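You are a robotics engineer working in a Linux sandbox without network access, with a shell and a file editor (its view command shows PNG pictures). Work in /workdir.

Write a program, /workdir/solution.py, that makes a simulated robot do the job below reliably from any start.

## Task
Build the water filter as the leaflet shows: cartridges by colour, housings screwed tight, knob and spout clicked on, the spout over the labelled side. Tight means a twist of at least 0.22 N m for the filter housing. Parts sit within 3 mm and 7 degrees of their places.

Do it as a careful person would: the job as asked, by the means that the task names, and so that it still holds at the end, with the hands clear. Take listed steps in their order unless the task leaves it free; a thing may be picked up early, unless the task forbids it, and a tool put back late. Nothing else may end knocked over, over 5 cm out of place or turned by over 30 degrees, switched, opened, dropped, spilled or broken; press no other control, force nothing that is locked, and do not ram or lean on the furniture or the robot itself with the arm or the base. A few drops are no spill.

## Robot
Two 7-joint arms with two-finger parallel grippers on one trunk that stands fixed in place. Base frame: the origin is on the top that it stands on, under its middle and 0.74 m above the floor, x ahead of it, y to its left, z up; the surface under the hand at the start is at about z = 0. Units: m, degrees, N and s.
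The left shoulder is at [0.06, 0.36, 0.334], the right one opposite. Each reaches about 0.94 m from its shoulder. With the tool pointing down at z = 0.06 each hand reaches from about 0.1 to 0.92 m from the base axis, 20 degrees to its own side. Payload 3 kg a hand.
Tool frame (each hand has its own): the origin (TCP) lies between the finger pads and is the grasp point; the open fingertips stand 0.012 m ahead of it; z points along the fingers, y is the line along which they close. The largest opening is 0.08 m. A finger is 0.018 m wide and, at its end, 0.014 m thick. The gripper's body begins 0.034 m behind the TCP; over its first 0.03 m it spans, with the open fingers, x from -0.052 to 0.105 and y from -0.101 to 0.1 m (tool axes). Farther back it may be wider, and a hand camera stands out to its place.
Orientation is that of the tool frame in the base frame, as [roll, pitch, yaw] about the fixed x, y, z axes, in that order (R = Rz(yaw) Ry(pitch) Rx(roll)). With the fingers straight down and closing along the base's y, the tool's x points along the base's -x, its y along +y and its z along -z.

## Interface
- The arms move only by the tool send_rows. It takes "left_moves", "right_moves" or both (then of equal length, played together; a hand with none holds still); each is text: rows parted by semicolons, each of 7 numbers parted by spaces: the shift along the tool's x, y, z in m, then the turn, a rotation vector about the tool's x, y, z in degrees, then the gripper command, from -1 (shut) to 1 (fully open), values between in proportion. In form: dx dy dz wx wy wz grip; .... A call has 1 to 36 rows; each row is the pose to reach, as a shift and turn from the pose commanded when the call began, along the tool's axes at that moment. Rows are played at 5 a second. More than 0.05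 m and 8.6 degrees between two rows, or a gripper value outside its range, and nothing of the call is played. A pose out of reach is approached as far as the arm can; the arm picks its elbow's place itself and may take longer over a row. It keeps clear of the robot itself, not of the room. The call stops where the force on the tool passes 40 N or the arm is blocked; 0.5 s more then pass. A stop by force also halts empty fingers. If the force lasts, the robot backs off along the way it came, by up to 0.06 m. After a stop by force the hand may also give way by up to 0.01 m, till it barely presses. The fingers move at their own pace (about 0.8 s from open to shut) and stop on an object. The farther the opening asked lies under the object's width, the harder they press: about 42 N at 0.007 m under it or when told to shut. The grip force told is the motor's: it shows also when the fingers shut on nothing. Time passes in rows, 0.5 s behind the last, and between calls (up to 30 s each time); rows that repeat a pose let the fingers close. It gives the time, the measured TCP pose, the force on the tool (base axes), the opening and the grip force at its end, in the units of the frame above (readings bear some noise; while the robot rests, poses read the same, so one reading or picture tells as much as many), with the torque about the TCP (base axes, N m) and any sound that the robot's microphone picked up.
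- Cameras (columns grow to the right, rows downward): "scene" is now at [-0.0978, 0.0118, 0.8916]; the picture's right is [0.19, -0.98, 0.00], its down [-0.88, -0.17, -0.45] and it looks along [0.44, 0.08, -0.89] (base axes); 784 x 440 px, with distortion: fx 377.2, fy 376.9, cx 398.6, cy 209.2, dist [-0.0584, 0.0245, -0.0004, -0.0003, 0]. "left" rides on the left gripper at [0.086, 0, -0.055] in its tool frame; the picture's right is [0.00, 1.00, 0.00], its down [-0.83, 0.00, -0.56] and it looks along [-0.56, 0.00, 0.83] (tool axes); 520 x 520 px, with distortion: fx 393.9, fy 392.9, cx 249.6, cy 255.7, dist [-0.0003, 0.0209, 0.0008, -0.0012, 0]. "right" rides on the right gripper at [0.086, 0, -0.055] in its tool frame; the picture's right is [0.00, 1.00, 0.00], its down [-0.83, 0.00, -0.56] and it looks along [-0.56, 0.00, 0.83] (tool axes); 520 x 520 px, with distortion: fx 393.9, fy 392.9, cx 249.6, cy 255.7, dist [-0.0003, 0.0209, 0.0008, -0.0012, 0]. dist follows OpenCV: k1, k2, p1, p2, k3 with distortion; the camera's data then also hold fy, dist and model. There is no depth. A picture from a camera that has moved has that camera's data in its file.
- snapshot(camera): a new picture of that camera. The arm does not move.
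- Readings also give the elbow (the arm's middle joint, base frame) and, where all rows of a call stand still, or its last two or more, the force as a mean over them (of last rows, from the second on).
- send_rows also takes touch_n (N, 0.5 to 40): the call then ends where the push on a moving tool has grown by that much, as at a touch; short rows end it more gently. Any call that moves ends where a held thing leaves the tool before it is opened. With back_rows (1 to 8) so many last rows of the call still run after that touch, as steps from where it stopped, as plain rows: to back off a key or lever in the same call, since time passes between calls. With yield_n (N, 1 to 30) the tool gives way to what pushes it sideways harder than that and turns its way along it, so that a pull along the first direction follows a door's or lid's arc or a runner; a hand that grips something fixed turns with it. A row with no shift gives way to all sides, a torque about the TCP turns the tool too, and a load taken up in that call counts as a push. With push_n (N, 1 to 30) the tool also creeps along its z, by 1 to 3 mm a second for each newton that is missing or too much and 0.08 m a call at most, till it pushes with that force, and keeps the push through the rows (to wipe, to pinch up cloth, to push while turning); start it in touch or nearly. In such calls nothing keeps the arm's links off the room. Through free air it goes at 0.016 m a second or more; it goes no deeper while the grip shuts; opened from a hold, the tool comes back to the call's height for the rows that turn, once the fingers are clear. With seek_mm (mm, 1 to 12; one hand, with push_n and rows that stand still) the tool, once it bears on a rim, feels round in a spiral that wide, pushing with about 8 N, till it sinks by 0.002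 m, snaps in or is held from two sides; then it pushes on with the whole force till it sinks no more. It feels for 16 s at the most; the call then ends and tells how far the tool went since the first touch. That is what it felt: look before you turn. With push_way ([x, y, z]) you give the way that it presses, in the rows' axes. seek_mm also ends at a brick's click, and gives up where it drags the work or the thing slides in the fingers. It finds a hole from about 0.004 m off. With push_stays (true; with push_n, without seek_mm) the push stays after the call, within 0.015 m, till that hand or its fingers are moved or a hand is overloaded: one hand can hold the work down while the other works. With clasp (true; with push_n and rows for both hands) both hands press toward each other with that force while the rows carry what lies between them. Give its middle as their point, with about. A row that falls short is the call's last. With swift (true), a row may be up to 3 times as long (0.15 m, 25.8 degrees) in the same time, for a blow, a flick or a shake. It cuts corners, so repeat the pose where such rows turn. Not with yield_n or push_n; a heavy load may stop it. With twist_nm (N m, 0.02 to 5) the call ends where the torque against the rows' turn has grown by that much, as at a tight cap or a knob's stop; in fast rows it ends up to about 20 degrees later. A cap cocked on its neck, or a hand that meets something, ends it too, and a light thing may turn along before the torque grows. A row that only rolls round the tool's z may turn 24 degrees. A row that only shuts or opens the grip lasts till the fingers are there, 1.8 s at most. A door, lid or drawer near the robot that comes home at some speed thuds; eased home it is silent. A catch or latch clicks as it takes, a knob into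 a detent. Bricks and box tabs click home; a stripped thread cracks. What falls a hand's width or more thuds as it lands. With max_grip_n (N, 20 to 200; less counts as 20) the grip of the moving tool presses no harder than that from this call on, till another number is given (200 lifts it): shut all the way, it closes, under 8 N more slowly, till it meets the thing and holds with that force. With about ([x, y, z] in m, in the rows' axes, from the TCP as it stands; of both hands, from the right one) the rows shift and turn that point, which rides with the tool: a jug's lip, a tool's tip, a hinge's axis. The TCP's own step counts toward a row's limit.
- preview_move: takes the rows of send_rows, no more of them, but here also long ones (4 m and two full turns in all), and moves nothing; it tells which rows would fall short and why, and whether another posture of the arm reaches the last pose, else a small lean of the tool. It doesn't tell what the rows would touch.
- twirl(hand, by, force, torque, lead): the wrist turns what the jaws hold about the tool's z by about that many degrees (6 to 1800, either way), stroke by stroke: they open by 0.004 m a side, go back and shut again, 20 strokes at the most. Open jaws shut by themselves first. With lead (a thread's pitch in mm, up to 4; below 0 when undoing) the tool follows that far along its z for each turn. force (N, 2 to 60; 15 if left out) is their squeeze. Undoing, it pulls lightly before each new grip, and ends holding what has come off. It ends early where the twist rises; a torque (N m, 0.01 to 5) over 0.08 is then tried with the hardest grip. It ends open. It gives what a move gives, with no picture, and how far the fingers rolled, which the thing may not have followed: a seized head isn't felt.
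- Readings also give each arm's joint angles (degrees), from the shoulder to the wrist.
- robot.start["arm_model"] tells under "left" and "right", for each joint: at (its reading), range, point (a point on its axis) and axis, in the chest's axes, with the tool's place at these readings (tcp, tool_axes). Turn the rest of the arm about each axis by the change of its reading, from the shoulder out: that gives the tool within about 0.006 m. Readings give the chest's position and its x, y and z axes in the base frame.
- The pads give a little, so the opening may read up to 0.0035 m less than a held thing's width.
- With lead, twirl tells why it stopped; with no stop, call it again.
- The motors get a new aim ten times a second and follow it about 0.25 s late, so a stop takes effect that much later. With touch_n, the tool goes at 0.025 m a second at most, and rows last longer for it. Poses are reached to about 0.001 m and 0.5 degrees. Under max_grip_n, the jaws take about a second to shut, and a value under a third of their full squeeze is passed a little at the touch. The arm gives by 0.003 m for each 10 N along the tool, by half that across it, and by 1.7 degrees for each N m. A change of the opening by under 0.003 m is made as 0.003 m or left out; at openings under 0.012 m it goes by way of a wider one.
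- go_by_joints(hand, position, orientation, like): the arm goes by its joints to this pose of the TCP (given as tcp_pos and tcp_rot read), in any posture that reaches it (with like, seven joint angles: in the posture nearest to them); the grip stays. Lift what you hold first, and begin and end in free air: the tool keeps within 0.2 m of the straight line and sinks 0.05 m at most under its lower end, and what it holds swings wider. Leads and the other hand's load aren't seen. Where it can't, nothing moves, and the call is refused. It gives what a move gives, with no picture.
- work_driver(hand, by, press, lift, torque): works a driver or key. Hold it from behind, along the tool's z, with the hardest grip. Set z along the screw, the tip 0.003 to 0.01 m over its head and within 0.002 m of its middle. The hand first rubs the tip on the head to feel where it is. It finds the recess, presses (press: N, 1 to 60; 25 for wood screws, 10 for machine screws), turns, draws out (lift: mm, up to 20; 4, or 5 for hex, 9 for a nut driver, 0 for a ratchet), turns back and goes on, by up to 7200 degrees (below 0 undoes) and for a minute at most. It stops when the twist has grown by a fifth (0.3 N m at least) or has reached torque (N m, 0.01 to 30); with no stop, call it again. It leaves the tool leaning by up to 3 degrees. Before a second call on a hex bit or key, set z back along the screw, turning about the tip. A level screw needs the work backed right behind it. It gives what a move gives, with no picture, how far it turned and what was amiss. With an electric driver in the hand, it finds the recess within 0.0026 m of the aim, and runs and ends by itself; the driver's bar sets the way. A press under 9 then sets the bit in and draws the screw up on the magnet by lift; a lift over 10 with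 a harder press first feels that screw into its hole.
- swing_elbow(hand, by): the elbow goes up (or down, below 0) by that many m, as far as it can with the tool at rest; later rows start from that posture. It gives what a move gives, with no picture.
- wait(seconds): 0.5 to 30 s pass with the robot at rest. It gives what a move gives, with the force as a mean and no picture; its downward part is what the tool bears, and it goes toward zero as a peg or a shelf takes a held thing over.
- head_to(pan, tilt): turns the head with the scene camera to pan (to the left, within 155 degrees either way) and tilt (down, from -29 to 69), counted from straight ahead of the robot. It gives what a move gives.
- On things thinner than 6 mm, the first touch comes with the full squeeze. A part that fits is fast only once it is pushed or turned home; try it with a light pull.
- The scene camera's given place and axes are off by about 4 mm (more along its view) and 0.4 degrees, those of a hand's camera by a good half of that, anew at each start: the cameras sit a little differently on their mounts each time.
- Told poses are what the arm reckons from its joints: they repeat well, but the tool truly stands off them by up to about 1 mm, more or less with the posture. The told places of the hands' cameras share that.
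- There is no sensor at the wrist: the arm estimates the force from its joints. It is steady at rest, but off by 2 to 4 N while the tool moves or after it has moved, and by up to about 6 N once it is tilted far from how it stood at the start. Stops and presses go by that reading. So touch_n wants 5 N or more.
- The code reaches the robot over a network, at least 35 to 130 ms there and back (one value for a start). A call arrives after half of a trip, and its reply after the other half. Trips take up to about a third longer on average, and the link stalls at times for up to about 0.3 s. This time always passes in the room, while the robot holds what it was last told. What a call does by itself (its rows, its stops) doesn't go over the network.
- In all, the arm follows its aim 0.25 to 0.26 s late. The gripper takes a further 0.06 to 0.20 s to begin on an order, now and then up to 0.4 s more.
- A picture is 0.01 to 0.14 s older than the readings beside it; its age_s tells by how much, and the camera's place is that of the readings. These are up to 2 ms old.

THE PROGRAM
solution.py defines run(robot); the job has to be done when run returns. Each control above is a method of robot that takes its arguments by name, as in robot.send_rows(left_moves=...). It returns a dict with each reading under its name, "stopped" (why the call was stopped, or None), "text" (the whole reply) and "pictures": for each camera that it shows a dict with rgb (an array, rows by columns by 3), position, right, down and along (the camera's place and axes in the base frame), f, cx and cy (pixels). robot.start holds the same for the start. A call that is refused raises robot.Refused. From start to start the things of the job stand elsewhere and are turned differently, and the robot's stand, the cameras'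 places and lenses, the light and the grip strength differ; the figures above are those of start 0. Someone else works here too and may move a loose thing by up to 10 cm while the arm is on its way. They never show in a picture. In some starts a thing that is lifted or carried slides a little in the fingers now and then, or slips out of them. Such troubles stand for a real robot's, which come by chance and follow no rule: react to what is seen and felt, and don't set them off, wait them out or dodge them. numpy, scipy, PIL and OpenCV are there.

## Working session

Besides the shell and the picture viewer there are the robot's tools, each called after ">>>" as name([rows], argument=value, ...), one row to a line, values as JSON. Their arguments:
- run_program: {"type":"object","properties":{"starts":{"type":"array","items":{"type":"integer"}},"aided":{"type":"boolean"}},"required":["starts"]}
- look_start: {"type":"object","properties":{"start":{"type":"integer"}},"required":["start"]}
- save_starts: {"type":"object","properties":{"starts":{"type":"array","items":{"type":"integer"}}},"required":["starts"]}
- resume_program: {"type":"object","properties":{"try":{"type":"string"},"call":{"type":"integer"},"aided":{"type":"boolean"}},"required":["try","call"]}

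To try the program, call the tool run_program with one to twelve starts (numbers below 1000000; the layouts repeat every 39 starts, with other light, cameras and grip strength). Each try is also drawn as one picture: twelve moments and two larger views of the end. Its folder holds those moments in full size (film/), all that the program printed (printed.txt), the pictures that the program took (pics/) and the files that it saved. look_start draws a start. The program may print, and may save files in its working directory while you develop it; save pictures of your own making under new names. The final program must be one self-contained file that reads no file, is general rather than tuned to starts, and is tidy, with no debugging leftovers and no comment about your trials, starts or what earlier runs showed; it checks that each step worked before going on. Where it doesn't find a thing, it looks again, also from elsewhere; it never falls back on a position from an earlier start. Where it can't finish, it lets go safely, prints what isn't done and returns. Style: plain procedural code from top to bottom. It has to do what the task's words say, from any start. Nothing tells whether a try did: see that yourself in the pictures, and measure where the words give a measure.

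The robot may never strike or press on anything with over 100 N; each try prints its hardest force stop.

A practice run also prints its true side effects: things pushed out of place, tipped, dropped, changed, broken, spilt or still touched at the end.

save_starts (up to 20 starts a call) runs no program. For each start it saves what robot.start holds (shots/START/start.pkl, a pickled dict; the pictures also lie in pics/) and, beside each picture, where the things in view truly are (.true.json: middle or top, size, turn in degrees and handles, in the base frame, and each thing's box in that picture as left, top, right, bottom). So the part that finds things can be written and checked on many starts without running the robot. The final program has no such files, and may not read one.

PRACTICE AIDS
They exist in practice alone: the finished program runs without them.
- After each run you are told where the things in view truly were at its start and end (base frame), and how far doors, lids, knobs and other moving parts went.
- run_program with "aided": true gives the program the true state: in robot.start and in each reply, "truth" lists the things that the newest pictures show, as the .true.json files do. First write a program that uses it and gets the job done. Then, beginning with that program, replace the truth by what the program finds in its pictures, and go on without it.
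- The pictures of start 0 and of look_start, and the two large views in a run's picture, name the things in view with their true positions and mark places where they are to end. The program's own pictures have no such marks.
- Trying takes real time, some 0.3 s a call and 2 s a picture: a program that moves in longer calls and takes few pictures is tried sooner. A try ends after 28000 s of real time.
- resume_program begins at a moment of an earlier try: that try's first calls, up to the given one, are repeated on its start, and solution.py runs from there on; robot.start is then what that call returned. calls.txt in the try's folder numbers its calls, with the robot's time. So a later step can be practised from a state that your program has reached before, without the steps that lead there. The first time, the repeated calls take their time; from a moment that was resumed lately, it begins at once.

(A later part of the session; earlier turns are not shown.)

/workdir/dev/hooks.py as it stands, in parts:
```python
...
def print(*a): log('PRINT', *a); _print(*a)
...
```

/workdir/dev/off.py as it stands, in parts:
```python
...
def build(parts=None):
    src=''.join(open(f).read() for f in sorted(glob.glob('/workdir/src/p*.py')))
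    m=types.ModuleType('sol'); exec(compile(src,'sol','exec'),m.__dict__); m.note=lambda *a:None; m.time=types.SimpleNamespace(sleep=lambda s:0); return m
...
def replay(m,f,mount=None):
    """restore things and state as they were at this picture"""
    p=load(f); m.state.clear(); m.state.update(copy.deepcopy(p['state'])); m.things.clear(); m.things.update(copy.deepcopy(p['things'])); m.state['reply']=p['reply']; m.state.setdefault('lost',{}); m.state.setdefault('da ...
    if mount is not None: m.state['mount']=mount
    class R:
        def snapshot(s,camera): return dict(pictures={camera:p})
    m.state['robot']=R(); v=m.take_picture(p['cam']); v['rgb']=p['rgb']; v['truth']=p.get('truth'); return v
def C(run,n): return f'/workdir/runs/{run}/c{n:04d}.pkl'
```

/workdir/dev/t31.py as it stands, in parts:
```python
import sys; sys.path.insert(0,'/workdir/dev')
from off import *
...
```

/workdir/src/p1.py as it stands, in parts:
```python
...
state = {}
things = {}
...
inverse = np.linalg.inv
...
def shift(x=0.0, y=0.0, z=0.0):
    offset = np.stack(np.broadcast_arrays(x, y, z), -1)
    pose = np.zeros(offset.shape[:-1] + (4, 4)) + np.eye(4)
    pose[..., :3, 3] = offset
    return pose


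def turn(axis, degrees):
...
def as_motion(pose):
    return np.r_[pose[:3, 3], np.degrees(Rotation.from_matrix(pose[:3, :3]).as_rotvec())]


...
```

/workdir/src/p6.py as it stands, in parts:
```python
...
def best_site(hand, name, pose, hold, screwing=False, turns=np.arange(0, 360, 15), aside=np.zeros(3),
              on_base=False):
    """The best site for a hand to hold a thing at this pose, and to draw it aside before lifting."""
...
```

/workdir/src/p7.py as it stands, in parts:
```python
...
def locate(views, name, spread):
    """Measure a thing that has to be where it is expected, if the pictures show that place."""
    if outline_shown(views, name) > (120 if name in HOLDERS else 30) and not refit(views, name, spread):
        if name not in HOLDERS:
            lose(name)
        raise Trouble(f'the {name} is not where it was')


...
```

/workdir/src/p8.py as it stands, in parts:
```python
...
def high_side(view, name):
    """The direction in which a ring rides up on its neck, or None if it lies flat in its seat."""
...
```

```bash
cd /workdir && cat src/p1.py src/p2.py && cat dev/off.py
```

```text
"""Build the water filter in the leaflet's order: rings, cartridges, housings, knob, spout.

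Things are found by their colours in overhead pictures and measured by fitting their outlines to
close pictures. Every move is checked against a model of the table, the things and the robot.
Poses are 4 x 4 matrices in the base frame; lengths are in metres and angles in degrees.
"""
import itertools
import time

import cv2
import numpy as np
from scipy.sparse.csgraph import dijkstra
from scipy.spatial.transform import Rotation

state = {}
things = {}


class Trouble(Exception):
    """A step did not go as planned."""


# ---------------------------------------------------------------------------------- geometry

X, Y, Z = 0, 1, 2
inverse = np.linalg.inv


def length(vectors):
    return np.sqrt(np.einsum('...i,...i', vectors, vectors))


def ramp(value, low, high):
    return np.clip((value - low) / (high - low), 0, 1)


def shift(x=0.0, y=0.0, z=0.0):
    offset = np.stack(np.broadcast_arrays(x, y, z), -1)
    pose = np.zeros(offset.shape[:-1] + (4, 4)) + np.eye(4)
    pose[..., :3, 3] = offset
    return pose


def turn(axis, degrees):
    angle = np.radians(degrees)
    i, j = (axis + 1) % 3, (axis + 2) % 3
    pose = np.zeros(np.shape(angle) + (4, 4)) + np.eye(4)
    pose[..., i, i] = pose[..., j, j] = np.cos(angle)
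    pose[..., j, i] = np.sin(angle)
    pose[..., i, j] = -np.sin(angle)
    return pose


def as_pose(motion):
    """The pose of six numbers: a shift and a rotation vector."""
    pose = shift(*motion[:3])
    pose[:3, :3] = Rotation.from_rotvec(np.radians(motion[3:])).as_matrix()
    return pose


def as_motion(pose):
    return np.r_[pose[:3, 3], np.degrees(Rotation.from_matrix(pose[:3, :3]).as_rotvec())]


def roll_pitch_yaw(pose):
    yaw = np.arctan2(pose[Y, X], pose[X, X])
    rest = turn(Z, -np.degrees(yaw)) @ pose
    roll, pitch = np.arctan2(-rest[Y, Z], rest[Y, Y]), np.arctan2(-rest[Z, X], rest[X, X])
    return np.degrees([roll, pitch, yaw]).tolist()


def apply(pose, points):
    return points @ np.swapaxes(pose[..., :3, :3], -1, -2) + pose[..., None, :3, 3]


def at_height(pose, z):
    return shift(z=z - pose[Z, 3]) @ pose


def tilt_of(pose):
    return np.degrees(np.arccos(np.clip(pose[Z, Z], -1, 1)))


def grid(xs, ys, zs):
    return np.stack(np.meshgrid(xs, ys, zs, indexing='ij'), -1).reshape(-1, 3).astype(float)


def circles(*rims, x=0.0, y=0.0, count=40):
    """Points on level circles, each given as (radius, height)."""
    angle = np.linspace(0, 2 * np.pi, count, endpoint=False)
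    return np.vstack([np.c_[x + r * np.cos(angle), y + r * np.sin(angle), z + 0 * angle]
                      for r, z in rims])


def block(xs, ys, zs, frame=np.eye(4)):
    """A solid is (pose, half sizes, radius): a block has no radius, a rod no half width."""
    low, high = np.sort([xs, ys, zs], 1).T
    return frame @ shift(*(low + high) / 2), (high - low) / 2, 0.0


def rod(radius, zs, x=0.0, y=0.0, frame=np.eye(4)):
    return frame @ shift(x, y, np.mean(zs)), np.array([0, 0, np.ptp(zs) / 2]), radius


def placed(pose, solids):
    return [(pose @ frame, half, radius) for frame, half, radius in solids]


def skin(solids, gap=0.013):
    """Points on the surfaces of solids."""
    found = []
    for frame, half, radius in solids:
        xs, ys, zs = (np.linspace(-h, h, int(2 * h / gap) + 2) for h in half)
        if radius:
            points = circles(*[(radius, z) for z in zs], count=int(6.3 * radius / gap) + 4)
        else:
            points = grid(xs, ys, zs)
            points = points[np.isclose(abs(points), half).any(1)]
        found.append(apply(frame, points))
    return np.vstack(found)


def corner_distance(a, b):
    """The signed distance from a square corner, given those from its two sides."""
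    return np.sqrt(np.maximum(a, 0) ** 2 + np.maximum(b, 0) ** 2) + np.minimum(np.maximum(a, b), 0)


def distance(points, solids, most=0.12):
    """How far each point is from the nearest solid, up to a limit; below zero inside."""
    flat = points.reshape(-1, 3)
    least = np.full(len(flat), most)
    low, high = flat.min(0) - most, flat.max(0) + most
    frames, halves, radii = map(np.array, zip(*solids))
    extent = np.einsum('nij,nj->ni', abs(frames[:, :3, :3]), halves) + radii[:, None]
    near = ((frames[:, :3, 3] + extent > low) & (frames[:, :3, 3] - extent < high)).all(1)
    for frame, half, radius in zip(frames[near], halves[near], radii[near]):
        x, y, z = abs(frame[:3, :3].T @ (flat - frame[:3, 3]).T) - half[:, None]
        least = np.minimum(least, corner_distance(corner_distance(x, y) - radius, z))
    return least.reshape(points.shape[:-1])


def first_hit(origin, directions, solids, grow):
    """How far rays of unit length run before they enter one of the grown solids."""
    nearest = np.full(len(directions), np.inf)
    for frame, half, radius in solids:
        start, size = origin - frame[:3, 3], half + grow + [radius, radius, 0]
        close = np.flatnonzero(start @ start - (directions @ start) ** 2 < size @ size)
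        if not len(close):
            continue
        start, way = start @ frame[:3, :3], frame[:3, :3].T @ directions[close].T + 1e-12
        middle, extent = -start[:, None] / way, abs(size[:, None] / way)
        enter, leave = (middle - extent).max(0), (middle + extent).min(0)
        if radius:
            square = way[X] ** 2 + way[Y] ** 2
            middle = -(start[:2] @ way[:2]) / square
            inside = middle ** 2 + (size[X] ** 2 - start[:2] @ start[:2]) / square
            extent = np.sqrt(inside.clip(0))
            enter, leave = np.maximum(enter, middle - extent), np.minimum(leave, middle + extent)
        nearest[close] = np.minimum(nearest[close], np.where((enter < leave) & (enter > 0), enter, np.inf))
    return nearest


# ---------------------------------------------------------------------------------- the parts
# A part's frame has its origin in the middle of its underside as it is fitted, z up.

NECKS = (-0.135, -0.05, 0.035)
SOCKET, STEM = 0.105, 0.152
COLOURS = ('beige', 'black', 'blue')
RINGS_ON_BOARD = (-0.110, -0.023, 0.064)
HOLDERS = {'board': shift(0.124, 0.010, 0.0125), 'base': shift(SOCKET, 0, 0.0425)}
SPOUT_LEAN = 3
ARCH = shift(0.035, 0, 0.125)
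LEAFLET_FRONT = shift(-0.096, 0, 0.002) @ turn(Y, 28)
SIZE = {'ring': (0.0285, 0.005), 'cartridge': (0.0185, 0.112), 'housing': (0.0285, 0.13),
        'knob': (0.014, 0.02)}
MIDDLE = {'spout': 0.08, **{kind: height / 2 for kind, (_, height) in SIZE.items()}}

SOLIDS = {
    'base': [block((-0.178, 0.178), (-0.043, 0.043), (0, 0.035)),
             *[rod(0.023, (0.036, 0.053), x) for x in NECKS],
             *[rod(0.006, (0.036, 0.063), x) for x in NECKS],
             rod(0.0105, (0.036, 0.058), SOCKET), rod(0.011, (0.036, 0.044), STEM),
             rod(0.003, (0.044, 0.055), STEM)],
    'board': [block((-0.15, 0.15), (-0.04, 0.04), (0, 0.011)),
              block((-0.142, 0.096), (-0.014, 0.014), (0.011, 0.019)),
              rod(0.0095, (0.012, 0.032), 0.124, 0.010)],
    'leaflet': [block((0, 0.1), (-0.21, 0.21), (0, 0.297), LEAFLET_FRONT)],
    'ring': [rod(0.0275, (0.0005, 0.0045))],
    'cartridge': [rod(0.018, (0, 0.112)), rod(0.0185, (0.107, 0.112))],
    'housing': [rod(0.0285, (0, 0.02)), rod(0.0265, (0.02, 0.113)), rod(0.028, (0.113, 0.126)),
                rod(0.024, (0.126, 0.13))],
    'knob': [rod(0.0135, (0, 0.016)), rod(0.01, (0.016, 0.02))],
    'spout': [rod(0.005, (0, 0.125)), rod(0.009, (0.02, 0.043)), rod(0.005, (0.11, 0.125), 0.07),
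              *[rod(0.005, (-0.007, 0.007), -0.0345, 0, ARCH @ turn(Y, a))
                for a in np.arange(11.25, 180, 22.5)]],
}


def rounded_rectangle(half_x, half_y, radius, z):
    return np.vstack([circles((radius, z), x=x * (half_x - radius), y=y * (half_y - radius), count=12)
                      for x in (-1, 1) for y in (-1, 1)])


# Each set of points stands for the outline of its convex hull.
OUTLINES = {
    'base': [np.vstack([rounded_rectangle(0.18, 0.045, 0.004, z) for z in (0.004, 0.032)]
                       + [rounded_rectangle(0.1777, 0.0426, 0.002, z) for z in (0, 0.036)]),
             *[circles((0.023, 0.036), (0.023, 0.051), (0.022, 0.052), x=x) for x in NECKS],
             *[grid([x - 0.016, x + 0.016], [-0.04, -0.032], [0.0362]) for x in NECKS[1:]],
             circles((0.0106, 0.036), (0.0106, 0.0578), x=SOCKET),
             circles((0.011, 0.036), (0.011, 0.044), x=STEM),
             circles((0.003, 0.044), (0.003, 0.054), (0.002, 0.055), x=STEM)],
    'board': [grid([-0.15, 0.15], [-0.04, 0.04], [0, 0.012])],
    'ring': [circles((0.027, 0), (0.0282, 0.0011), (0.0282, 0.0039), (0.027, 0.005))],
    'cartridge': [circles((0.017, 0), (0.0184, 0.0015), (0.0184, 0.007)),
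                  circles((0.0184, 0.105), (0.0184, 0.1105), (0.017, 0.112)),
                  circles((0.0178, 0.007), (0.0178, 0.105)),
                  *[circles((radius, z)) for radius in (0.0079, 0.017) for z in (0, 0.112)]],
    'housing': [circles((0.0283, 0), (0.0283, 0.02)), circles((0.0266, 0.02), (0.0266, 0.1122)),
                circles((0.0277, 0.1122), (0.0277, 0.1257), (0.0238, 0.13)), circles((0.0238, 0.13))],
    'knob': [circles((0.0137, 0), (0.0137, 0.016), (0.0109, 0.02))],
    'leaflet': [apply(LEAFLET_FRONT, grid(0, [-0.21, 0.21], [0, 0.297]))],
    'collar': [circles((0.009, 0.02), (0.009, 0.043)), circles((0.009, 0.043))],
    # Chrome mirrors the table at its flanks, so that only the core of the spout's tube stands out.
    'spout': [circles((0.0066, 0.02), (0.0066, 0.043)), circles((0.0036, 0.045), (0.0036, 0.125)),
              circles((0.0036, 0.11), (0.0036, 0.125), x=0.07),
              *[apply(ARCH @ turn(Y, np.array([a, a + 22.5])),
                      circles((0.0036, 0), x=-0.035, count=16)).reshape(-1, 3)
                for a in np.arange(0, 180, 22.5)]],
}
SOLIDS['collar'] = SOLIDS['spout']


# ---------------------------------------------------------------------------------- the robot's shape

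HANDS = ('left', 'right')
OTHER = {'left': 'right', 'right': 'left'}
MIRROR = {'left': -1, 'right': 1}
UPPER_ARM, FOREARM, HAND = np.array([[0.0825, 0, 0.316], [-0.0825, 0, 0.384], [-0.088, 0, 0.207]])
JOINT_AXES = (Z, Y, Z, Y, Z, Y, Z)
JOINT_OFFSETS = {3: UPPER_ARM, 4: FOREARM, 6: HAND}
LOWEST = np.array([-164, -99, -164, 35, -164, -33, -209])
HIGHEST = np.array([164, 99, 164, 174, 164, 179, 119])
PARKED = np.array([25., -22, -45, 90, 0, 100, -30])
OVERHEAD = np.array([0., -19, 0, 117, 0, 117, 0])
ASIDE = np.array([[23., 7, 0, 91, 18, 122, 27], [-17, -33, -3, 124, 0, 90, -106]])
FINGERTIP = 0.013
STAND = [rod(0.025, (0, 0.8), frame=turn(Y, -6.8)), rod(0.05, (0, 0.1)),
         *[block((-0.1, 0.12), (y - 0.1, y + 0.1), (0, 0.03)) for y in (-0.36, 0.36)]]

# Balls that cover the right arm: link, centre in the link's frame, radius. The left arm mirrors it.
BALLS = np.array([
    [0, 0, 0, -0.27, 0.085], [0, -0.08, 0, -0.28, 0.08], [1, 0, 0, -0.17, 0.06],
    [1, 0, -0.03, -0.09, 0.06], [1, 0, -0.07, 0, 0.062], [1, 0, 0, 0, 0.06], [2, 0, 0.07, 0, 0.062],
    [2, 0, 0.035, 0.08, 0.06], [2, 0, 0, 0.16, 0.058], [3, 0, 0, 0.23, 0.058],
    [3, 0.045, 0.03, 0.28, 0.058], [3, 0.0825, 0.055, 0.316, 0.056], [4, 0, -0.055, 0, 0.056],
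    [4, -0.045, -0.03, 0.04, 0.058], [4, -0.0825, 0, 0.1, 0.058], [5, 0, 0, -0.22, 0.058],
    [5, 0, 0.04, -0.17, 0.045], [5, 0, 0.07, -0.115, 0.04], [5, 0, 0.08, -0.06, 0.04],
    [5, 0, 0.075, 0, 0.055], [6, 0, 0, 0, 0.055], [6, -0.088, 0, -0.035, 0.05],
    [6, -0.088, 0, 0.02, 0.05], [7, 0, 0, -0.13, 0.047], [7, 0, 0.075, -0.11, 0.03],
    [7, 0, -0.075, -0.11, 0.03], [7, 0, 0.077, -0.06, 0.032], [7, 0, -0.077, -0.06, 0.032],
    [7, 0, 0.035, -0.065, 0.034], [7, 0, -0.035, -0.065, 0.034], [7, -0.03, 0, -0.06, 0.028],
    [7, 0.093, 0, -0.065, 0.028], [7, 0.05, 0, -0.08, 0.018], [7, 0, 0.048, -0.012, 0.026],
    [7, 0, -0.048, -0.012, 0.026], [7, 0, 0, -0.01, 0.026]])
BALL_LINK, BALL_RADIUS = BALLS[:, 0].astype(int), BALLS[:, 4]

GRIPPER_BODY = [block((-0.022, 0.022), (-0.102, 0.102), (-0.034, -0.115)),
                block((-0.052, -0.022), (-0.018, 0.018), (-0.04, -0.08)),
                block((0.07, 0.113), (-0.016, 0.016), (-0.042, -0.088)),
                block((0.022, 0.07), (-0.012, 0.012), (-0.06, -0.095))]


def fingers(opening):
    finger = [block((-0.009, 0.009), (0, 0.015), (-0.009, FINGERTIP)),
              block((-0.0105, 0.0105), (-0.012, 0), (-0.03, 0), shift(0, 0.015, -0.008) @ turn(X, 27))]
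    return placed(shift(y=opening / 2), finger) + placed(turn(Z, 180) @ shift(y=opening / 2), finger)


def links(hand, posture):
    """The frames of an arm's eight links; the last is the tool's."""
    frames = [shift(0.06, -0.36 * MIRROR[hand], 0.334) + np.zeros(np.shape(posture)[:-1] + (4, 4))]
    for joint, axis in enumerate(JOINT_AXES):
        step = turn(axis, posture[..., joint] * (MIRROR[hand] if axis == Z else 1))
        step[..., :3, 3] = JOINT_OFFSETS.get(joint, 0)
        frames.append(frames[-1] @ step)
    return np.stack(frames, -3)


def tool_at(hand, posture):
    return links(hand, posture)[..., -1, :, :]


def arm_balls(hand, posture):
    frames = links(hand, posture)[..., BALL_LINK, :3, :]
    centres = BALLS[:, 1:4] * [1, MIRROR[hand], 1]
    return np.einsum('...nij,nj->...ni', frames[..., :3], centres) + frames[..., 3]


def postures(hand, tool):
    """The postures that reach a tool pose, for the last joint in steps of four degrees."""
    mirror = MIRROR[hand]
    last = np.arange(LOWEST[6] + 3, HIGHEST[6], 4.0)
    wrist = tool @ turn(Z, -mirror * last) @ shift(*-HAND)
    span = wrist[:, :3, 3] - [0.06, -0.36 * mirror, 0.334]
    upper, fore = length(UPPER_ARM), length(FOREARM)
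    cosine = (length(span) ** 2 - upper ** 2 - fore ** 2) / (2 * upper * fore)
    elbow = np.degrees(np.arccos(cosine.clip(-1, 1)) + np.arctan2(UPPER_ARM[X], UPPER_ARM[Z])
                       - np.arctan2(FOREARM[X], FOREARM[Z]))
    in_forearm = turn(Y, -elbow)[:, :3, :3] @ UPPER_ARM + FOREARM
    in_wrist = np.einsum('nji,nj->ni', wrist[:, :3, :3], span)
    sine = -in_wrist[:, Y] / in_forearm[:, X]
    possible = (abs(cosine) < 1) & (abs(sine) < 1)
    angle = np.degrees(np.arcsin(sine.clip(-1, 1)))
    found = []
    for roll, flip in itertools.product((angle, 180 - angle), (1, -1)):
        bend = np.degrees(np.arctan2(in_forearm[:, X] * np.cos(np.radians(roll)), in_forearm[:, Z])
                          - np.arctan2(in_wrist[:, X], in_wrist[:, Z]))
        arm = wrist @ turn(Y, -bend) @ turn(Z, -roll) @ turn(Y, -elbow)
        shoulder = np.degrees([mirror * np.arctan2(flip * arm[:, Y, Z], flip * arm[:, X, Z]),
                               flip * np.arccos(arm[:, Z, Z].clip(-1, 1)),
                               mirror * np.arctan2(flip * arm[:, Z, Y], -flip * arm[:, Z, X])])
        posture = (np.c_[shoulder.T, elbow, mirror * roll, bend, last] - LOWEST) % 360 + LOWEST
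        found.append(posture[possible & (posture < HIGHEST).all(1)])
    return np.vstack(found)


def follow(hand, posture, goal):
    """Where the least joint motion leads on a short way to the goal, and whether it arrives."""
    signs = np.array([MIRROR[hand] if axis == Z else 1 for axis in JOINT_AXES])
    for _ in range(3):
        frames = links(hand, posture)[..., :3, :]
        tool = frames[..., -1, :, :]
        spin = sum(np.cross(tool[..., i], goal[..., :3, i]) for i in range(3)) / 2
        error = np.concatenate([goal[..., :3, 3] - tool[..., 3], 0.3 * spin], -1)
        axes = np.stack([frames[..., i + 1, :, axis] for i, axis in enumerate(JOINT_AXES)], -2)
        axes = axes * signs[:, None]
        levers = tool[..., None, :, 3] - frames[..., 1:, :, 3]
        effect = np.concatenate([np.cross(axes, levers), 0.3 * axes], -1)
        normal = np.swapaxes(effect, -1, -2) @ effect + 1e-5 * np.eye(6)
        posture = posture + np.degrees(effect @ np.linalg.solve(normal, error[..., None]))[..., 0]
    return posture, length(error) < 0.002

import sys,pickle,glob,types,numpy as np,cv2
np.set_printoptions(precision=4,suppress=True,linewidth=220)
def build(parts=None):
    src=''.join(open(f).read() for f in sorted(glob.glob('/workdir/src/p*.py')))
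    m=types.ModuleType('sol'); exec(compile(src,'sol','exec'),m.__dict__); m.note=lambda *a:None; m.time=types.SimpleNamespace(sleep=lambda s:0); return m
def load(f):
    p=pickle.load(open(f,'rb'))
    if 'png' in p: p['rgb']=cv2.imdecode(p['png'],1)
    return p
def reset(m):
    m.state.clear(); m.things.clear(); m.state.update(wood={},mount={},random=np.random.default_rng(0),load=None,lost={},balked=[])
def view(m,p,cam=None):
    cam=cam or p.get('cam','right')
    class R:
        def snapshot(s,camera): return dict(p.get('reply',{}),pictures={camera:p})
    m.state['robot']=R()
    if 'reply' not in p:
        old=m.robot_solids
        if 'tool' in p:
            T=np.eye(4); T[:3,3],T[:3,:3]=p['tool']; m.robot_solids=lambda c:m.placed(T,m.fingers(p['gap']))
        else: m.robot_solids=lambda c:[]
        m.state['wood'].setdefault(cam,np.array([.55,.05,4.6]))
        v=m.take_picture(cam); m.robot_solids=old
    else: m.state['reply']=p['reply']; v=m.take_picture(cam)
    v['rgb']=p['rgb']; v['truth']=p.get('truth'); return v
def overlay(m,v,items,sc=2,crop=True,hiding=[]):
    im=cv2.resize(v['rgb'][:,:,::-1],None,fx=sc,fy=sc,interpolation=cv2.INTER_CUBIC); U=[]
    for kind,T in items:
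        P,N=m.outline_points(v,kind,T,hiding); uv=(m.project(v,m.apply(T,P))+.5)*sc-.5; U.append(uv)
        for q in uv: cv2.circle(im,(int(round(q[0])),int(round(q[1]))),1 if sc>2 else 0,(0,255,0),-1)
    U=np.vstack(U)
    if crop and len(U):
        a=(U.min(0)-25).clip(0).astype(int); b=(U.max(0)+25).astype(int); im=im[a[1]:b[1],a[0]:b[0]]
    return im
def sheet(ims,out,W=1600):
    rows=[];cur=[];w=0
    for i in ims:
        if w+i.shape[1]>W and cur: rows.append(cur);cur=[];w=0
        cur.append(i[:,:W]);w+=i.shape[1]
    rows.append(cur); R=[]
    for r in rows:
        H=max(i.shape[0] for i in r); x=np.hstack([cv2.copyMakeBorder(i,0,H-i.shape[0],0,0,0) for i in r]); R.append(cv2.copyMakeBorder(x,0,0,0,max(0,W-x.shape[1]),0)[:,:W])
    cv2.imwrite(out,np.vstack(R))
import copy,json
def replay(m,f,mount=None):
    """restore things and state as they were at this picture"""
    p=load(f); m.state.clear(); m.state.update(copy.deepcopy(p['state'])); m.things.clear(); m.things.update(copy.deepcopy(p['things'])); m.state['reply']=p['reply']; m.state.setdefault('lost',{}); m.state.setdefault('daring',0); m.state.setdefault('begun',True); m.state.setdefault('balked',[])
    if mount is not None: m.state['mount']=mount
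    class R:
        def snapshot(s,camera): return dict(pictures={camera:p})
    m.state['robot']=R(); v=m.take_picture(p['cam']); v['rgb']=p['rgb']; v['truth']=p.get('truth'); return v
def C(run,n): return f'/workdir/runs/{run}/c{n:04d}.pkl'
```

```bash
cd /workdir && cat > /tmp/a1.py <<'E'
import sys; sys.path.insert(0,'/workdir/dev')
from off import *
m=build(); v=replay(m,C('045_start231',109))
print({k:(t['on'],t['pose'][:3,3].round(3)) for k,t in m.things.items()})
print(m.as_motion(m.things['base']['pose']))
name=[k for k,t in m.things.items() if k.startswith('ring') and t['on']=='base']
for n in name: print(n,(m.inverse(m.things['base']['pose'])@m.things[n]['pose'])[:3,3])
n=max(name,key=lambda n:(m.inverse(m.things['base']['pose'])@m.things[n]['pose'])[0,3])
m.locate([v],'base',0.002)
way=m.high_side(v,n); print('way',way)
over = m.shift(z=m.FINGERTIP + 0.005) @ m.turn(0, 180)
for daring in (False,True):
  m.state['daring']=daring
  for d in range(-90,91,15):
    across=m.things[n]['pose']@m.turn(2,way+d)
    print(daring,d,[[round(m.best_site(h,n,across,over,turns=np.array([t]),on_base=True)['cost'],2) for t in (90,270)] for h in m.HANDS])
cv2.imwrite('/tmp/a1.png',cv2.resize(v['rgb'][:,:,::-1],None,fx=1.6,fy=1.6))
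E
OMP_NUM_THREADS=1 python3 /tmp/a1.py; grep -n "SITE\|PRINT Tr\|seat" runs/045_start231/log.txt | tail -30
```

```text
{'base': (None, array([0.135, 0.008, 0.   ])), 'leaflet': (None, array([0.611, 0.179, 0.   ])), 'housing 1': (None, array([ 0.431, -0.259,  0.028])), 'housing 2': (None, array([ 0.246, -0.404,  0.028])), 'housing 3': (None, array([ 0.286, -0.196,  0.   ])), 'blue cartridge': (None, array([0.281, 0.18 , 0.   ])), 'black cartridge': (None, array([0.312, 0.573, 0.   ])), 'beige cartridge': (None, array([0.251, 0.353, 0.   ])), 'knob': (None, array([0.319, 0.28 , 0.   ])), 'board': (None, array([0.388, 0.051, 0.   ])), 'ring 1': ('base', array([ 0.109, -0.124,  0.037])), 'ring 2': ('base', array([ 0.126, -0.041,  0.037])), 'ring 3': ('base', array([0.142, 0.043, 0.037])), 'spout': ('board', array([ 0.389, -0.073,  0.012]))}
[ 0.1352  0.0084  0.      0.      0.     78.9158]
ring 1 [-0.135  0.     0.037]
ring 2 [-0.05   0.     0.037]
ring 3 [0.035 0.    0.037]
way -53.309572337123726
False -90 [[np.float64(0.32), inf], [np.float64(0.48), inf]]
False -75 [[np.float64(0.33), inf], [np.float64(0.48), inf]]
False -60 [[np.float64(0.33), np.float64(0.79)], [np.float64(0.49), np.float64(0.47)]]
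False -45 [[np.float64(0.49), np.float64(0.72)], [np.float64(0.59), np.float64(0.54)]]
False -30 [[inf, inf], [inf, inf]]
False -15 [[inf, inf], [inf, inf]]
False 0 [[inf, inf], [inf, inf]]
False 15 [[inf, inf], [inf, inf]]
False 30 [[np.float64(0.47), np.float64(0.44)], [np.float64(0.86), np.float64(0.5)]]
False 45 [[np.float64(0.5), np.float64(0.34)], [np.float64(0.57), np.float64(0.48)]]
False 60 [[inf, np.float64(0.33)], [inf, np.float64(0.47)]]
False 75 [[inf, np.float64(0.33)], [inf, np.float64(0.47)]]
False 90 [[inf, np.float64(0.32)], [inf, np.float64(0.48)]]
True -90 [[np.float64(0.31), inf], [np.float64(0.47), inf]]
True -75 [[np.float64(0.31), inf], [np.float64(0.46), inf]]
True -60 [[np.float64(0.31), np.float64(0.6)], [np.float64(0.47), np.float64(0.46)]]
True -45 [[np.float64(0.44), np.float64(0.65)], [np.float64(0.54), np.float64(0.49)]]
True -30 [[inf, inf], [inf, inf]]
True -15 [[inf, inf], [inf, inf]]
True 0 [[inf, inf], [inf, inf]]
True 15 [[inf, inf], [inf, inf]]
True 30 [[np.float64(0.44), np.float64(0.41)], [np.float64(0.83), np.float64(0.47)]]
True 45 [[np.float64(0.47), np.float64(0.33)], [np.float64(0.54), np.float64(0.46)]]
True 60 [[inf, np.float64(0.32)], [inf, np.float64(0.46)]]
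True 75 [[inf, np.float64(0.31)], [inf, np.float64(0.46)]]
True 90 [[inf, np.float64(0.31)], [inf, np.float64(0.47)]]
50:41 t77 SITE left ring 1 cost 0.42 lean 0    [ 0.1094 -0.1232  0.037 ] [ 48.   0.  33. 135.  -0.  45. -35.] 0.0 0.0
57:53 t91 SITE left ring 1 cost 0.48 lean 0    [ 0.1104 -0.1239  0.037 ] [-11.  21.  96. 136. -28.  50.   4.] 0.0 0.0
59:56 t95 seat ring 1 tilted 0.66 flat 0.95 err[-0.8 0.7 4.8] yaw -10.2/-118.0 tilt 12.3/0
60:57 t97 SITE right ring 2 cost 1.29 lean 0    [0.3906 0.0775 0.02  ] [ 53.   4.  -1. 130.   0.  46.  67.] 0.0 0.0
65:70 t121 SITE right ring 2 cost 0.39 lean 0    [ 0.1259 -0.0393  0.037 ] [ 75. -26.   1. 162.   1.  44. -63.] 0.0 0.0
72:81 t136 SITE right ring 2 cost 0.34 lean 0    [ 0.1268 -0.0387  0.037 ] [ 81. -31.  -3. 165.  -2.  46. -59.] 0.0 0.0
74:83 t137 seat ring 2 tilted 0.85 flat 0.96 err[0.5 -0.3 2.4] yaw -11.3/56.0 tilt 6.5/0
75:84 t140 SITE left ring 3 cost 1.24 lean 0    [ 0.3825 -0.0103  0.02  ] [ 43.  -2.   3. 138.   0.  44.  16.] 0.0 0.0
80:96 t159 SITE left ring 3 cost 0.35 lean 0    [0.1427 0.044  0.037 ] [ 72. -26.   1. 162.   0.  44. -59.] 0.0 0.0
87:107 t171 SITE left ring 3 cost 0.32 lean 0    [0.1419 0.0428 0.037 ] [ 74. -31.   1. 165.   1.  46. -71.] 0.0 0.0
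89:109 t173 seat ring 3 tilted 0.83 flat 0.27 err[-1.4 0.7 -1.7] yaw 34.8/160.0 tilt 15.5/16
90:109 t173 PRINT Trouble: the ring 3 does not lie in its seat
102:114 t179 SITE left ring 3 cost 0.54 lean 0    [0.1421 0.0432 0.037 ] [ 75. -31.   1. 165.   1.  46. -87.] 0.0 0.0
104:117 t188 seat ring 3 tilted 0.82 flat 0.24 err[-1.3 0.1 -2.1] yaw -12.3/160.0 tilt 15.3/16
105:117 t188 PRINT Trouble: the ring 3 does not lie in its seat
117:122 t194 SITE left ring 3 cost 0.62 lean 0    [0.1421 0.0432 0.037 ] [ 73. -31.   3. 165.   2.  46. -73.] 0.0 0.0
119:125 t202 seat ring 3 tilted 0.83 flat 0.24 err[-1.1 0.6 -1.7] yaw 34.7/160.0 tilt 15.5/16
120:125 t202 PRINT Trouble: the ring 3 does not lie in its seat
132:130 t208 SITE right ring 3 cost 0.59 lean 0   daring [0.1422 0.043  0.037 ] [ 69. -15.   9. 151.   4.  44. -77.] 0.0 0.0
134:133 t216 seat ring 3 tilted 0.82 flat 0.47 err[-0.3 0.7 -1.4] yaw -12.0/160.0 tilt 16.4/16
135:133 t216 PRINT Trouble: the ring 3 does not lie in its seat
147:138 t222 SITE right ring 3 cost 0.65 lean 0   daring [0.1422 0.0431 0.037 ] [-43.  28. 120. 150. -32.  50. -66.] 0.0 0.0
149:143 t233 seat ring 3 tilted 0.87 flat 0.29 err[-0.7 1.1 -2.3] yaw 34.9/160.0 tilt 14.5/16
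150:143 t233 PRINT Trouble: the ring 3 does not lie in its seat
162:150 t242 SITE right ring 3 cost 0.59 lean 0   daring [0.1421 0.0431 0.037 ] [-44.  27. 121. 150. -31.  49. -82.] 0.0 0.0
164:155 t254 seat ring 3 tilted 0.86 flat 0.26 err[-0.6 0.9 -1.7] yaw 34.9/160.0 tilt 15.7/16
165:155 t254 PRINT Trouble: the ring 3 does not lie in its seat
177:162 t263 SITE right ring 3 cost 0.48 lean 0   daring [0.1422 0.0433 0.037 ] [ 69. -15.   9. 151.   4.  44. -77.] 0.0 0.0
179:165 t270 seat ring 3 tilted 0.80 flat 0.41 err[-0.3 1.0 -1.2] yaw -12.0/160.0 tilt 16.8/16
180:165 t270 PRINT Trouble: the ring 3 does not lie in its seat
```

```bash
cd /workdir && grep -n "SITE\|PRINT Tr\| grip \| hold \|touch \|seek \|survey\|>>\|peek\|lost" runs/045_start239/log.txt | sed -n '1,200p' | cut -c1-190 | grep -n -B12 -A25 "46\b\|force" | head -90; ls runs/045_start239 | head -5; cat src/p3.py
```

```text
1-45:29 t53 SITE right ring 1 cost 1.26 lean 0    [0.3579 0.0073 0.02  ] [ 48.  -5.   0. 142.   0.  43.  18.] 0.0 0.0
2-49:39 t68 grip right ring 1 z 0.0333 F [-0.9, -0.9, 1.2] M [0.05, -0.12, 0.04] gap 0.0051 19.3
3-50:40 t71 SITE right ring 1 cost 0.34 lean 0    [0.1548 0.0868 0.037 ] [ 73.  -6.   2. 143.   0.  43.  -7.] 0.0 0.0
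4-51:43 t74 hold ring 1 0.96 0.96 err[-1.6 -0.6 -0.4] yaw -98.5/-38.0 tilt 0.3/0 change [ 1.1 -0.7  0.7 -0.1  0.1 -0. ]
5:53:46 t78 hold ring 1 0.94 0.95 err[-1.4 -0.1 -0.6] yaw -98.5/-38.0 tilt 0.4/0 change [-0.7  0.7 -0.4 -0.2 -0.1 -0. ]
6:57:52 t84 SITE right ring 1 cost 0.34 lean 0    [0.1546 0.0875 0.037 ] [ 58.  -8.  20. 143.   4.  44.  -7.] 0.0 0.0
7:60:55 t88 SITE right ring 2 cost 1.20 lean 0    [0.3586 0.0952 0.02  ] [ 52.   6.   2. 127.  -0.  46.   9.] 0.0 0.0
8-64:65 t102 grip right ring 2 z 0.0324 F [0.2, 0.8, 2.8] M [-0.07, -0.01, 0.08] gap 0.0051 19.5
9-65:66 t104 SITE right ring 2 cost 0.32 lean 0    [0.1647 0.0009 0.037 ] [ 70. -24.   1. 160.   1.  43.  33.] 0.0 0.0
10-66:68 t106 hold ring 2 0.95 0.94 err[-1.3 0.2 -0.8] yaw -142.7/-97.0 tilt 1.1/1 change [ 0.  -0.2  0.1 -1.1  0.3 -0. ]
11-68:71 t110 hold ring 2 0.92 0.92 err[-1.9 -0.2 -0.2] yaw -143.2/-98.0 tilt 0.3/0 change [ 0.5  0.4 -0.2 -0.1 -0.1 -0. ]
12:72:77 t116 SITE right ring 2 cost 0.29 lean 0    [0.1646 0.0034 0.037 ] [ 74. -21.   0. 157.   0.  44.  22.] 0.0 0.0
13:75:80 t121 SITE left ring 3 cost 1.23 lean 0    [ 0.3579 -0.08    0.02  ] [ 56.   3.  -2. 131.   0.  46.  23.] 0.0 0.0
14-79:92 t140 grip left ring 3 z 0.0336 F [-0.5, 1.0, -1.7] M [0.02, 0.08, 0.15] gap 0.0048 36.6
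15-80:93 t142 SITE left ring 3 cost 0.32 lean 0    [ 0.1754 -0.0813  0.037 ] [ 69.  -7.   3. 144.   1.  43.   4.] 0.0 0.0
16-81:95 t144 hold ring 3 0.86 0.87 err[1.2 -3.0 -1.5] yaw 112.1/-127.0 tilt 2.8/0 change [-3.7  0.5 -0.2 -0.8  2.8 -0.1]
17-83:98 t148 hold ring 3 0.87 0.84 err[1.0 -2.8 -1.6] yaw 111.8/-127.0 tilt 0.3/3 change [-0.2  0.5 -0.2 -0.1  0.  -0. ]
18-87:104 t154 SITE left ring 3 cost 0.30 lean 0    [ 0.1766 -0.0815  0.037 ] [ 68.  -7.   7. 143.   1.  44.   6.] 0.0 0.0
19-90:107 t158 SITE left ring 3 cost 0.33 lean 0    [ 0.1767 -0.081   0.037 ] [ 58.  -8.  17. 143.   3.  44. -77.] 0.0 0.0
20-99:120 t178 SITE left ring 3 cost 0.33 lean 0    [ 0.1767 -0.081   0.037 ] [ 58.  -8.  17. 143.   3.  44. -77.] 0.0 0.0
21-102:123 t184 SITE right beige cartridge cost 0.95 lean -25    [0.1733 0.2656 0.    ] [ 57.  11.  19. 112.  25.  47. -75.] 0.0 0.0
22-106:135 t202 grip right beige cartridge z 0.1002 F [-0.3, -0.3, 0.7] M [-0.03, -0.14, 0.2] gap 0.0352 37.1
23-107:136 t205 SITE right beige cartridge cost 0.21 lean -25    [0.1566 0.087  0.037 ] [  61.  -15.    8.  139.   32.   59. -105.] 0.0 0.0
24-108:139 t208 hold beige cartridge 0.62 0.63 err[-1.0 -0.3 -0.9] yaw -23.5/-100.0 tilt 0.1/0 change [-0.2  0.4  1.6  0.   0.2  0.1]
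25-109:142 t212 hold beige cartridge 0.63 0.63 err[-1.2 -0.8 -0.5] yaw -22.9/-100.0 tilt 0.1/0 change [ 0.3  0.5 -0.8  0.   0.   0. ]
26:111:146 t216    >> send_rows ["stopped in row 4 (right hand): the force on the tool changed by as much as was asked; the commanded pose now lies on the row's line, as far along as the tool g
27:112:146 t217 touch right -0.4 z 0.1373 F [-1.6, -0.1, 1.8] M [-0.15, -0.22, 0.29] gap 0.0352 36.2
28-114:150 t223 SITE left black cartridge cost 0.53 lean 0    [0.4011 0.3248 0.    ] [  7. -36.  -1. 156.  -1.  60. -53.] 0.0 0.0
29:118:161 t240 grip left black cartridge z 0.0967 F [-0.2, 0.5, 1.7] M [-0.22, -0.15, 0.14] gap 0.0346 37.5
30-119:162 t243 SITE left black cartridge cost 0.27 lean 0    [0.1665 0.0026 0.037 ] [ 73. -30.   1. 151.   0.  59. -10.] 0.0 0.0
31:120:164 t246 hold black cartridge 0.72 0.72 err[1.1 0.8 -0.5] yaw 97.1/-99.0 tilt 0.4/0 change [ 0.5  1.3  0.3  0.3 -0.2 -0.1]
32-122:167 t250 hold black cartridge 0.70 0.70 err[0.9 0.9 -0.8] yaw 96.6/-100.0 tilt 0.1/0 change [ 0.1 -0.5  0.1 -0.   0.1 -0. ]
33:125:171 t254    >> send_rows ["stopped in row 6 (left hand): the force on the tool changed by as much as was asked; the commanded pose now lies on the row's line, as far along as the tool go
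34:126:171 t255 touch left -0.5 z 0.1339 F [-0.5, -0.8, 1.3] M [0.29, -0.16, 0.29] gap 0.0346 37.3
35-128:175 t260 SITE left blue cartridge cost 0.69 lean 0    [0.3325 0.2028 0.    ] [-18. -57.  43. 157.  36.  75. -62.] 0.0 0.0
36-132:184 t273 grip left blue cartridge z 0.0969 F [-1.7, 0.6, 0.2] M [0.13, -0.17, 0.21] gap 0.0355 36.5
37-133:185 t276 SITE left blue cartridge cost 0.27 lean 0    [ 0.1761 -0.0812  0.037 ] [ 75. -14.   1. 138.   0.  57. -38.] 0.0 0.0
38-134:187 t279 hold blue cartridge 0.72 0.72 err[0.9 0.7 -0.8] yaw 66.9/-90.0 tilt 0.3/0 change [ 1.   0.9  0.7  0.4 -0.1 -0.1]
39-136:190 t283 hold blue cartridge 0.71 0.71 err[0.5 0.7 -0.0] yaw 66.7/-90.0 tilt 0.3/0 change [ 0.6  0.   0.6  0.   0.1 -0. ]
40:139:194 t287    >> send_rows ["stopped in row 5 (left hand): the force on the tool changed by as much as was asked; the commanded pose now lies on the row's line, as far along as the tool go
41-140:194 t289 touch left -1.1 z 0.1342 F [-0.6, 1.3, 0.3] M [0.12, -0.09, 0.02] gap 0.0355 37.1
42-142:198 t295 SITE right housing 1 cost 0.69 lean 90    [ 0.3931 -0.29    0.0285] [-31. -42.  33. 166.  27.  54. -97.] 0.0 0.0
43:146:209 t311 grip right housing 1 z 0.0281 F [-0.4, -0.3, 2.7] M [-0.07, -0.16, 0.1] gap 0.0531 36.8
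44-147:210 t314 SITE right housing 1 cost 0.41 lean 90    [ 0.5  -0.38  0.  ] [-17. -17.  -4. 165. 125.  70.  25.] 0.0 0.0
45-148:212 t320 hold housing 1 0.58 0.58 err[0.3 -0.1 -0.1] yaw 30.1/-150.0 tilt 0.3/0 change [ 0.3  0.7 -0.3  0.2 -0.3  0.1]
46:149:215 t325    >> send_rows ['stopped in row 1 (right hand): the force on the tool passed its limit at 46 N (the readings are from after the stop); the commanded pose is now the measured on
47-150:215 t326 PRINT Trouble: the hand met something on its way
48-158:221 t334 SITE right housing 1 cost 0.79 lean 90    [ 0.5  -0.38  0.  ] [-42.  28.  21. 108.  42. 120.  36.] 0.0 0.0
49-159:224 t340 hold housing 1 0.23 0.26 err[1.3 0.6 18.0] yaw 120.1/-60.0 tilt 0.4/0 change [-5.4  0.8 -0.   0.1  0.4  0.1]
50:160:227 t345    >> send_rows ["stopped in row 4 (right hand): the force on the tool changed by as much as was asked; the commanded pose now lies on the row's line, as far along as the tool g
51:161:228 t346 peek ([0.5, -0.38, 0.065], 0) [ 0.4996 -0.3796  0.1032] z 0.1032 F [-0.3, -2.4, 0.8] M [-0.04, -0.3, 0.36] gap 0.0531 36.4 [-36.  51.  15. 101.  35. 108.  26.]
52-162:231 t350 peek ([0.5, -0.38, 0.065], 0) [ 0.4987 -0.3785  0.2949] z 0.2949 F [1.1, -1.8, 0.0] M [0.05, -0.31, 0.42] gap 0.071 0.1 [-40.  28.  18. 108.  43. 121.  35.]
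53:193:246 t375 survey [] [('housing 1', [0.498, -0.38, 0.0], 0)]
54-194:247 t393 SITE right housing 1 cost 0.83 lean 0    [ 0.4983 -0.3798  0.    ] [  -6.  -19.    3.  138.    1.   60. -124.] 0.0 0.0
55-198:250 t397 SITE right housing 1 cost 0.26 lean 135    [ 0.498  -0.3779  0.1202] [ -22.   -0.    5.  121.   32.   95. -141.] 0.0 0.0
56-202:257 t407 SITE right housing 1 cost 0.83 lean 0    [ 0.5048 -0.3829 -0.0076] [  -9.  -22.    9.  142.   -2.   56. -116.] 0.0 0.0
57-206:260 t411 SITE right housing 1 cost 0.35 lean 135    [ 0.4982 -0.3779  0.1196] [ -11.   -5.   -8.  127.   37.   88. -135.] 0.0 0.0
58-210:267 t421 SITE right housing 1 cost 0.69 lean 0    [ 0.4964 -0.3763 -0.0005] [  -3.  -18.    0.  137.    2.   62. -124.] 0.0 0.0
59-214:270 t425 SITE right housing 1 cost 0.30 lean 135    [ 0.4977 -0.3772  0.1195] [  -8.    0.   -9.  120.   31.   95. -142.] 0.0 0.0
60:218:277 t432    >> send_rows ["stopped in row 10 (right hand): the force on the tool changed by as much as was asked; the commanded pose now lies on the row's line, as far along as the tool 
61:220:278 t435    >> send_rows ["stopped in row 1 (right hand): the force on the tool changed by as much as was asked; the commanded pose now lies on the row's line, as far along as the tool g
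62-221:279 t438 grip right housing 1 z 0.1105 F [0.4, -1.2, 2.9] M [-0.05, -0.37, 0.27] gap 0.0554 36.5
63:222:280 t441 SITE right housing 1 cost 0.54 lean 135    [ 0.435  -0.46    0.0285] [ 10. -21. -18. 156. 134.   1.  36.] 0.0 0.0
64-223:286 t448 hold housing 1 0.45 0.45 err[7.6 0.2 -0.4] yaw -0.7/24.0 tilt 89.1/89 change [ 3.2  0.8 -2.  -0.4  0.8  0.5]
65:224:289 t453    >> send_rows ["stopped in row 6 (right hand): the force on the tool changed by as much as was asked; the commanded pose now lies on the row's line, as far along as the tool g
66:225:290 t455 peek ([0.492, -0.46, 0.028], 90) [ 0.4457 -0.4588  0.0228] z 0.0228 F [1.3, 1.1, 1.0] M [-0.1, -0.09, -0.09] gap 0.0554 36.6 [ -5.  20. -11. 153. 158.  40.   9.]
67-226:293 t459 peek ([0.492, -0.453, 0.028], 90) [ 0.445  -0.4582  0.2426] z 0.2426 F [1.6, 2.1, 0.0] M [-0.12, 0.09, -0.17] gap 0.0714 0.0 [  8. -22. -15. 158. 128.   1.  43.]
68-257:309 t485 survey [] [('housing 1', [0.555, -0.454, 0.029], 90)]
69-258:310 t513 SITE right housing 1 cost 0.40 lean 90    [ 0.5555 -0.4536  0.0285] [-12. -17.  -2. 151.  -1.  45. -12.] 0.0 0.0
70-266:319 t528 grip right housing 1 z 0.0275 F [0.2, -0.7, 0.7] M [0.07, -0.06, 0.09] gap 0.0525 37.1
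71-267:320 t530 SITE right housing 1 cost 0.56 lean 90    [ 0.5  -0.37  0.  ] [ 21.  -9. -49. 151.  88.  83.  35.] 0.0 0.0
72-268:322 t534 hold housing 1 0.58 0.58 err[0.0 0.6 -0.0] yaw 60.4/-106.0 tilt 0.5/0 change [ 0.2  0.7  0.2  0.3 -0.5 -0.2]
73:269:325 t539    >> send_rows ["stopped in row 6 (right hand): the force on the tool changed by as much as was asked; the commanded pose now lies on the row's line, as far along as the tool g
74-270:326 t541 peek ([0.5, -0.37, 0.065], 0) [ 0.4993 -0.3691  0.0999] z 0.0999 F [-0.4, -0.3, -0.1] M [0.05, -0.3, 0.18] gap 0.0525 36.5 [ 11.  42. -38. 140. 104. 113.  10.]
75-271:329 t545 peek ([0.5, -0.37, 0.065], 0) [ 0.4991 -0.3697  0.3154] z 0.3154 F [0.6, -1.3, -0.6] M [-0.06, -0.27, 0.14] gap 0.0707 0.1 [ 21.  -9. -50. 151.  88.  84.  35.]
76:272:330 t546 SITE right housing 1 cost 0.82 lean 0    [ 0.5  -0.37  0.  ] [ -9. -19.   7. 138.   3.  60. -33.] 0.0 0.0
77-276:339 t559 grip right housing 1 z 0.1192 F [0.0, 0.2, 2.2] M [-0.16, -0.06, 0.06] gap 0.0554 37.3
78-277:340 t562 SITE right housing 1 cost 0.50 lean 0    [0.154  0.0871 0.042 ] [ 86. -16.  -7. 135.  -2.  60. -92.] 0.0 0.0
79-278:343 t568 hold housing 1 0.64 0.64 err[-0.1 -0.6 -0.7] yaw -8.2/35.0 tilt 0.2/0 change [0.2 0.7 0.4 0.  0.2 0. ]
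80:280:346 t571 hold housing 1 0.71 0.71 err[-0.7 -0.9 -0.3] yaw -8.0/35.0 tilt 0.2/0 change [-0.3  0.2  0.1 -0.   0.1  0.1]
81:283:350 t574    >> send_rows ["stopped in row 4 (right hand): the force on the tool changed by as much as was asked; the commanded pose now lies on the row's line, as far along as the tool g
82-284:350 t576 touch right -0.5 z 0.1701 F [0.4, 0.9, 2.4] M [-0.23, -0.03, 0.17] gap 0.0554 36.8
83-286:354 t581 SITE right housing 1 cost 0.83 lean 0    [0.1539 0.0864 0.042 ] [104. -11. -26. 141.  -7.  49.  16.] 165.0 90.0
84-296:386 t632    >> send_rows ['stopped in row 26 (right hand): the torque grew by the amount asked; the commanded pose is now the measured one']
85-301:390 t644 SITE left housing 2 cost 0.63 lean 90    [ 0.2482 -0.3263  0.0285] [ 48.  31.  29.  92. -17.  61. -39.] 0.0 0.0
86-305:402 t665 grip left housing 2 z 0.0294 F [-0.4, -0.3, 0.9] M [0.15, -0.11, 0.1] gap 0.0531 36.9
87:306:403 t668 SITE left housing 2 cost 0.35 lean 90    [0.435  0.38   0.0285] [  -4.  -15.    1.  149.    0.   46. -183.] 0.0 0.0
88-307:407 t675 hold housing 2 0.58 0.58 err[0.4 -0.6 -0.0] yaw 0.8/45.0 tilt 90.5/90 change [-0.2 -0.1  1.2  0.2 -0.4 -0.5]
89:308:410 t680    >> send_rows ["stopped in row 6 (left hand): the force on the tool changed by as much as was asked; the commanded pose now lies on the row's line, as far along as the tool go
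90-309:411 t682 peek ([0.5, 0.38, 0.028], 90) [0.4803 0.3801 0.0292] z 0.0292 F [-1.1, 0.2, -0.7] M [0.06, 0.0, 0.02] gap 0.0531 36.8 [  -4.   20.    1.  150.   -0.    9. -183.]
c0006.pkl
c0007.pkl
c0008.pkl
c0011.pkl
c0013.pkl

# ---------------------------------------------------------------------------------- moving the hands

def call(control, **arguments):
    state['reply'] = getattr(state['robot'], control)(**arguments)
    state['sounds'] += [line for line in state['reply']['text'].splitlines() if line.startswith('heard')]
    return state['reply']


def reading(hand, name):
    return np.array(state['reply'][f'{hand}_{name}'], float)


def joints(hand):
    return reading(hand, 'joint angles')


def tool_pose(hand):
    pose = shift(*reading(hand, 'tcp_pos'))
    pose[:3, :3] = Rotation.from_euler('xyz', reading(hand, 'tcp_rot'), degrees=True).as_matrix()
    return pose


def heard(*sounds):
    return any(sound in line for sound in sounds for line in state['sounds'])


def lose(name):
    """Forget where a thing is; a part may from now on lie in any way, most likely near its last place."""
    thing = things.pop(name)
    if thing['kind'] in MIDDLE:
        state['lost'][name] = (thing['pose'] @ shift(z=MIDDLE[thing['kind']]))[:2, 3]


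def check_load(hand):
    """Notice a thing that has left the fingers, and keep the place of one that has not."""
    load = state['load']
    if load and load['hand'] == hand:
        things[load['name']]['pose'] = tool_pose(hand) @ load['hold']
        if ('left the tool' in (state['reply']['stopped'] or '') or reading(hand, 'grip_force') < 0.5
                or reading(hand, 'finger_gap') < min(load['gap'] - 0.002, 0.6 * load['gap'])):
            state.update(load=None, shaken=True)
            lose(load['name'])
            raise Trouble(f'the {load["name"]} left the fingers')


def play(hand, motions, **options):
    """Play rows, each a motion from the present pose; tell why they were stopped, if so."""
    rows = ';'.join(' '.join(f'{n:.5f}' for n in (*motion, state['grip'][hand])) for motion in motions)
    stopped = call('send_rows', **{f'{hand}_moves': rows}, **options)['stopped']
    check_load(hand)
    return stopped


def set_fingers(hand, opening, **options):
    state['grip'][hand] = opening / 0.04 - 1
    play(hand, [np.zeros(6)], **options)


def slide(hand, goal, speed=0.16, **options):
    """Move the tool in a straight line; tell why it was stopped, if so."""
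    motion = as_motion(inverse(tool_pose(hand)) @ goal)
    count = int(max(length(motion[:3]) * 5 / speed, length(motion[3:]) / 6)) + 1
    parts = np.arange(1, min(count, 36) + 1) / count
    stopped = play(hand, [motion * part for part in parts], **options)
    return slide(hand, goal, speed, **options) if count > 36 and not stopped else stopped


def balk(hand, reason):
    """Give up on a move, and note the tool's pose as one to keep away from."""
    state['balked'].append((hand, tool_pose(hand)))
    raise Trouble(reason)


def reach(hand, goal, speed=0.16, within=0.002, tip=np.zeros(3)):
    """Move through free air, and correct until the tip, given in the tool's frame, is in place."""
    for _ in range(3):
        if slide(hand, goal, speed):
            balk(hand, 'the hand met something on its way')
        miss = length(apply(tool_pose(hand), tip[None]) - apply(goal, tip[None]))[0]
        if miss < within:
            return
    if miss > 0.003:
        balk(hand, 'the hand fell short of its goal')


def lower_to_touch(hand, goal, force=7, speed=0.02):
    """Move toward the goal until something is felt; tell how far above the goal that was."""
    slide(hand, goal, speed, touch_n=force)
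    return tool_pose(hand)[Z, 3] - goal[Z, 3]


def swing(hand, posture):
    """Go straight in joint space, in legs on which the tool keeps near a straight line."""
    start = joints(hand)
    path = tool_at(hand, np.linspace(start, posture, 9))[:, :3, 3]
    stray = length(path - np.linspace(path[0], path[-1], 9)).max()
    if stray < 0.16 and path[:, Z].min() > min(path[0, Z], path[-1, Z]) - 0.035:
        try:
            reply = call('go_by_joints', hand=hand, position=path[-1].tolist(),
                         orientation=roll_pitch_yaw(tool_at(hand, posture)), like=posture.tolist())
            check_load(hand)
            if reply['stopped'] or length(tool_pose(hand)[:3, 3] - path[-1]) > 0.01:
                raise Trouble('the arm was stopped on its way')
            return
        except state['robot'].Refused:
            if abs(posture - start).max() < 4:
                raise
    swing(hand, (start + posture) / 2)
    swing(hand, posture)
```

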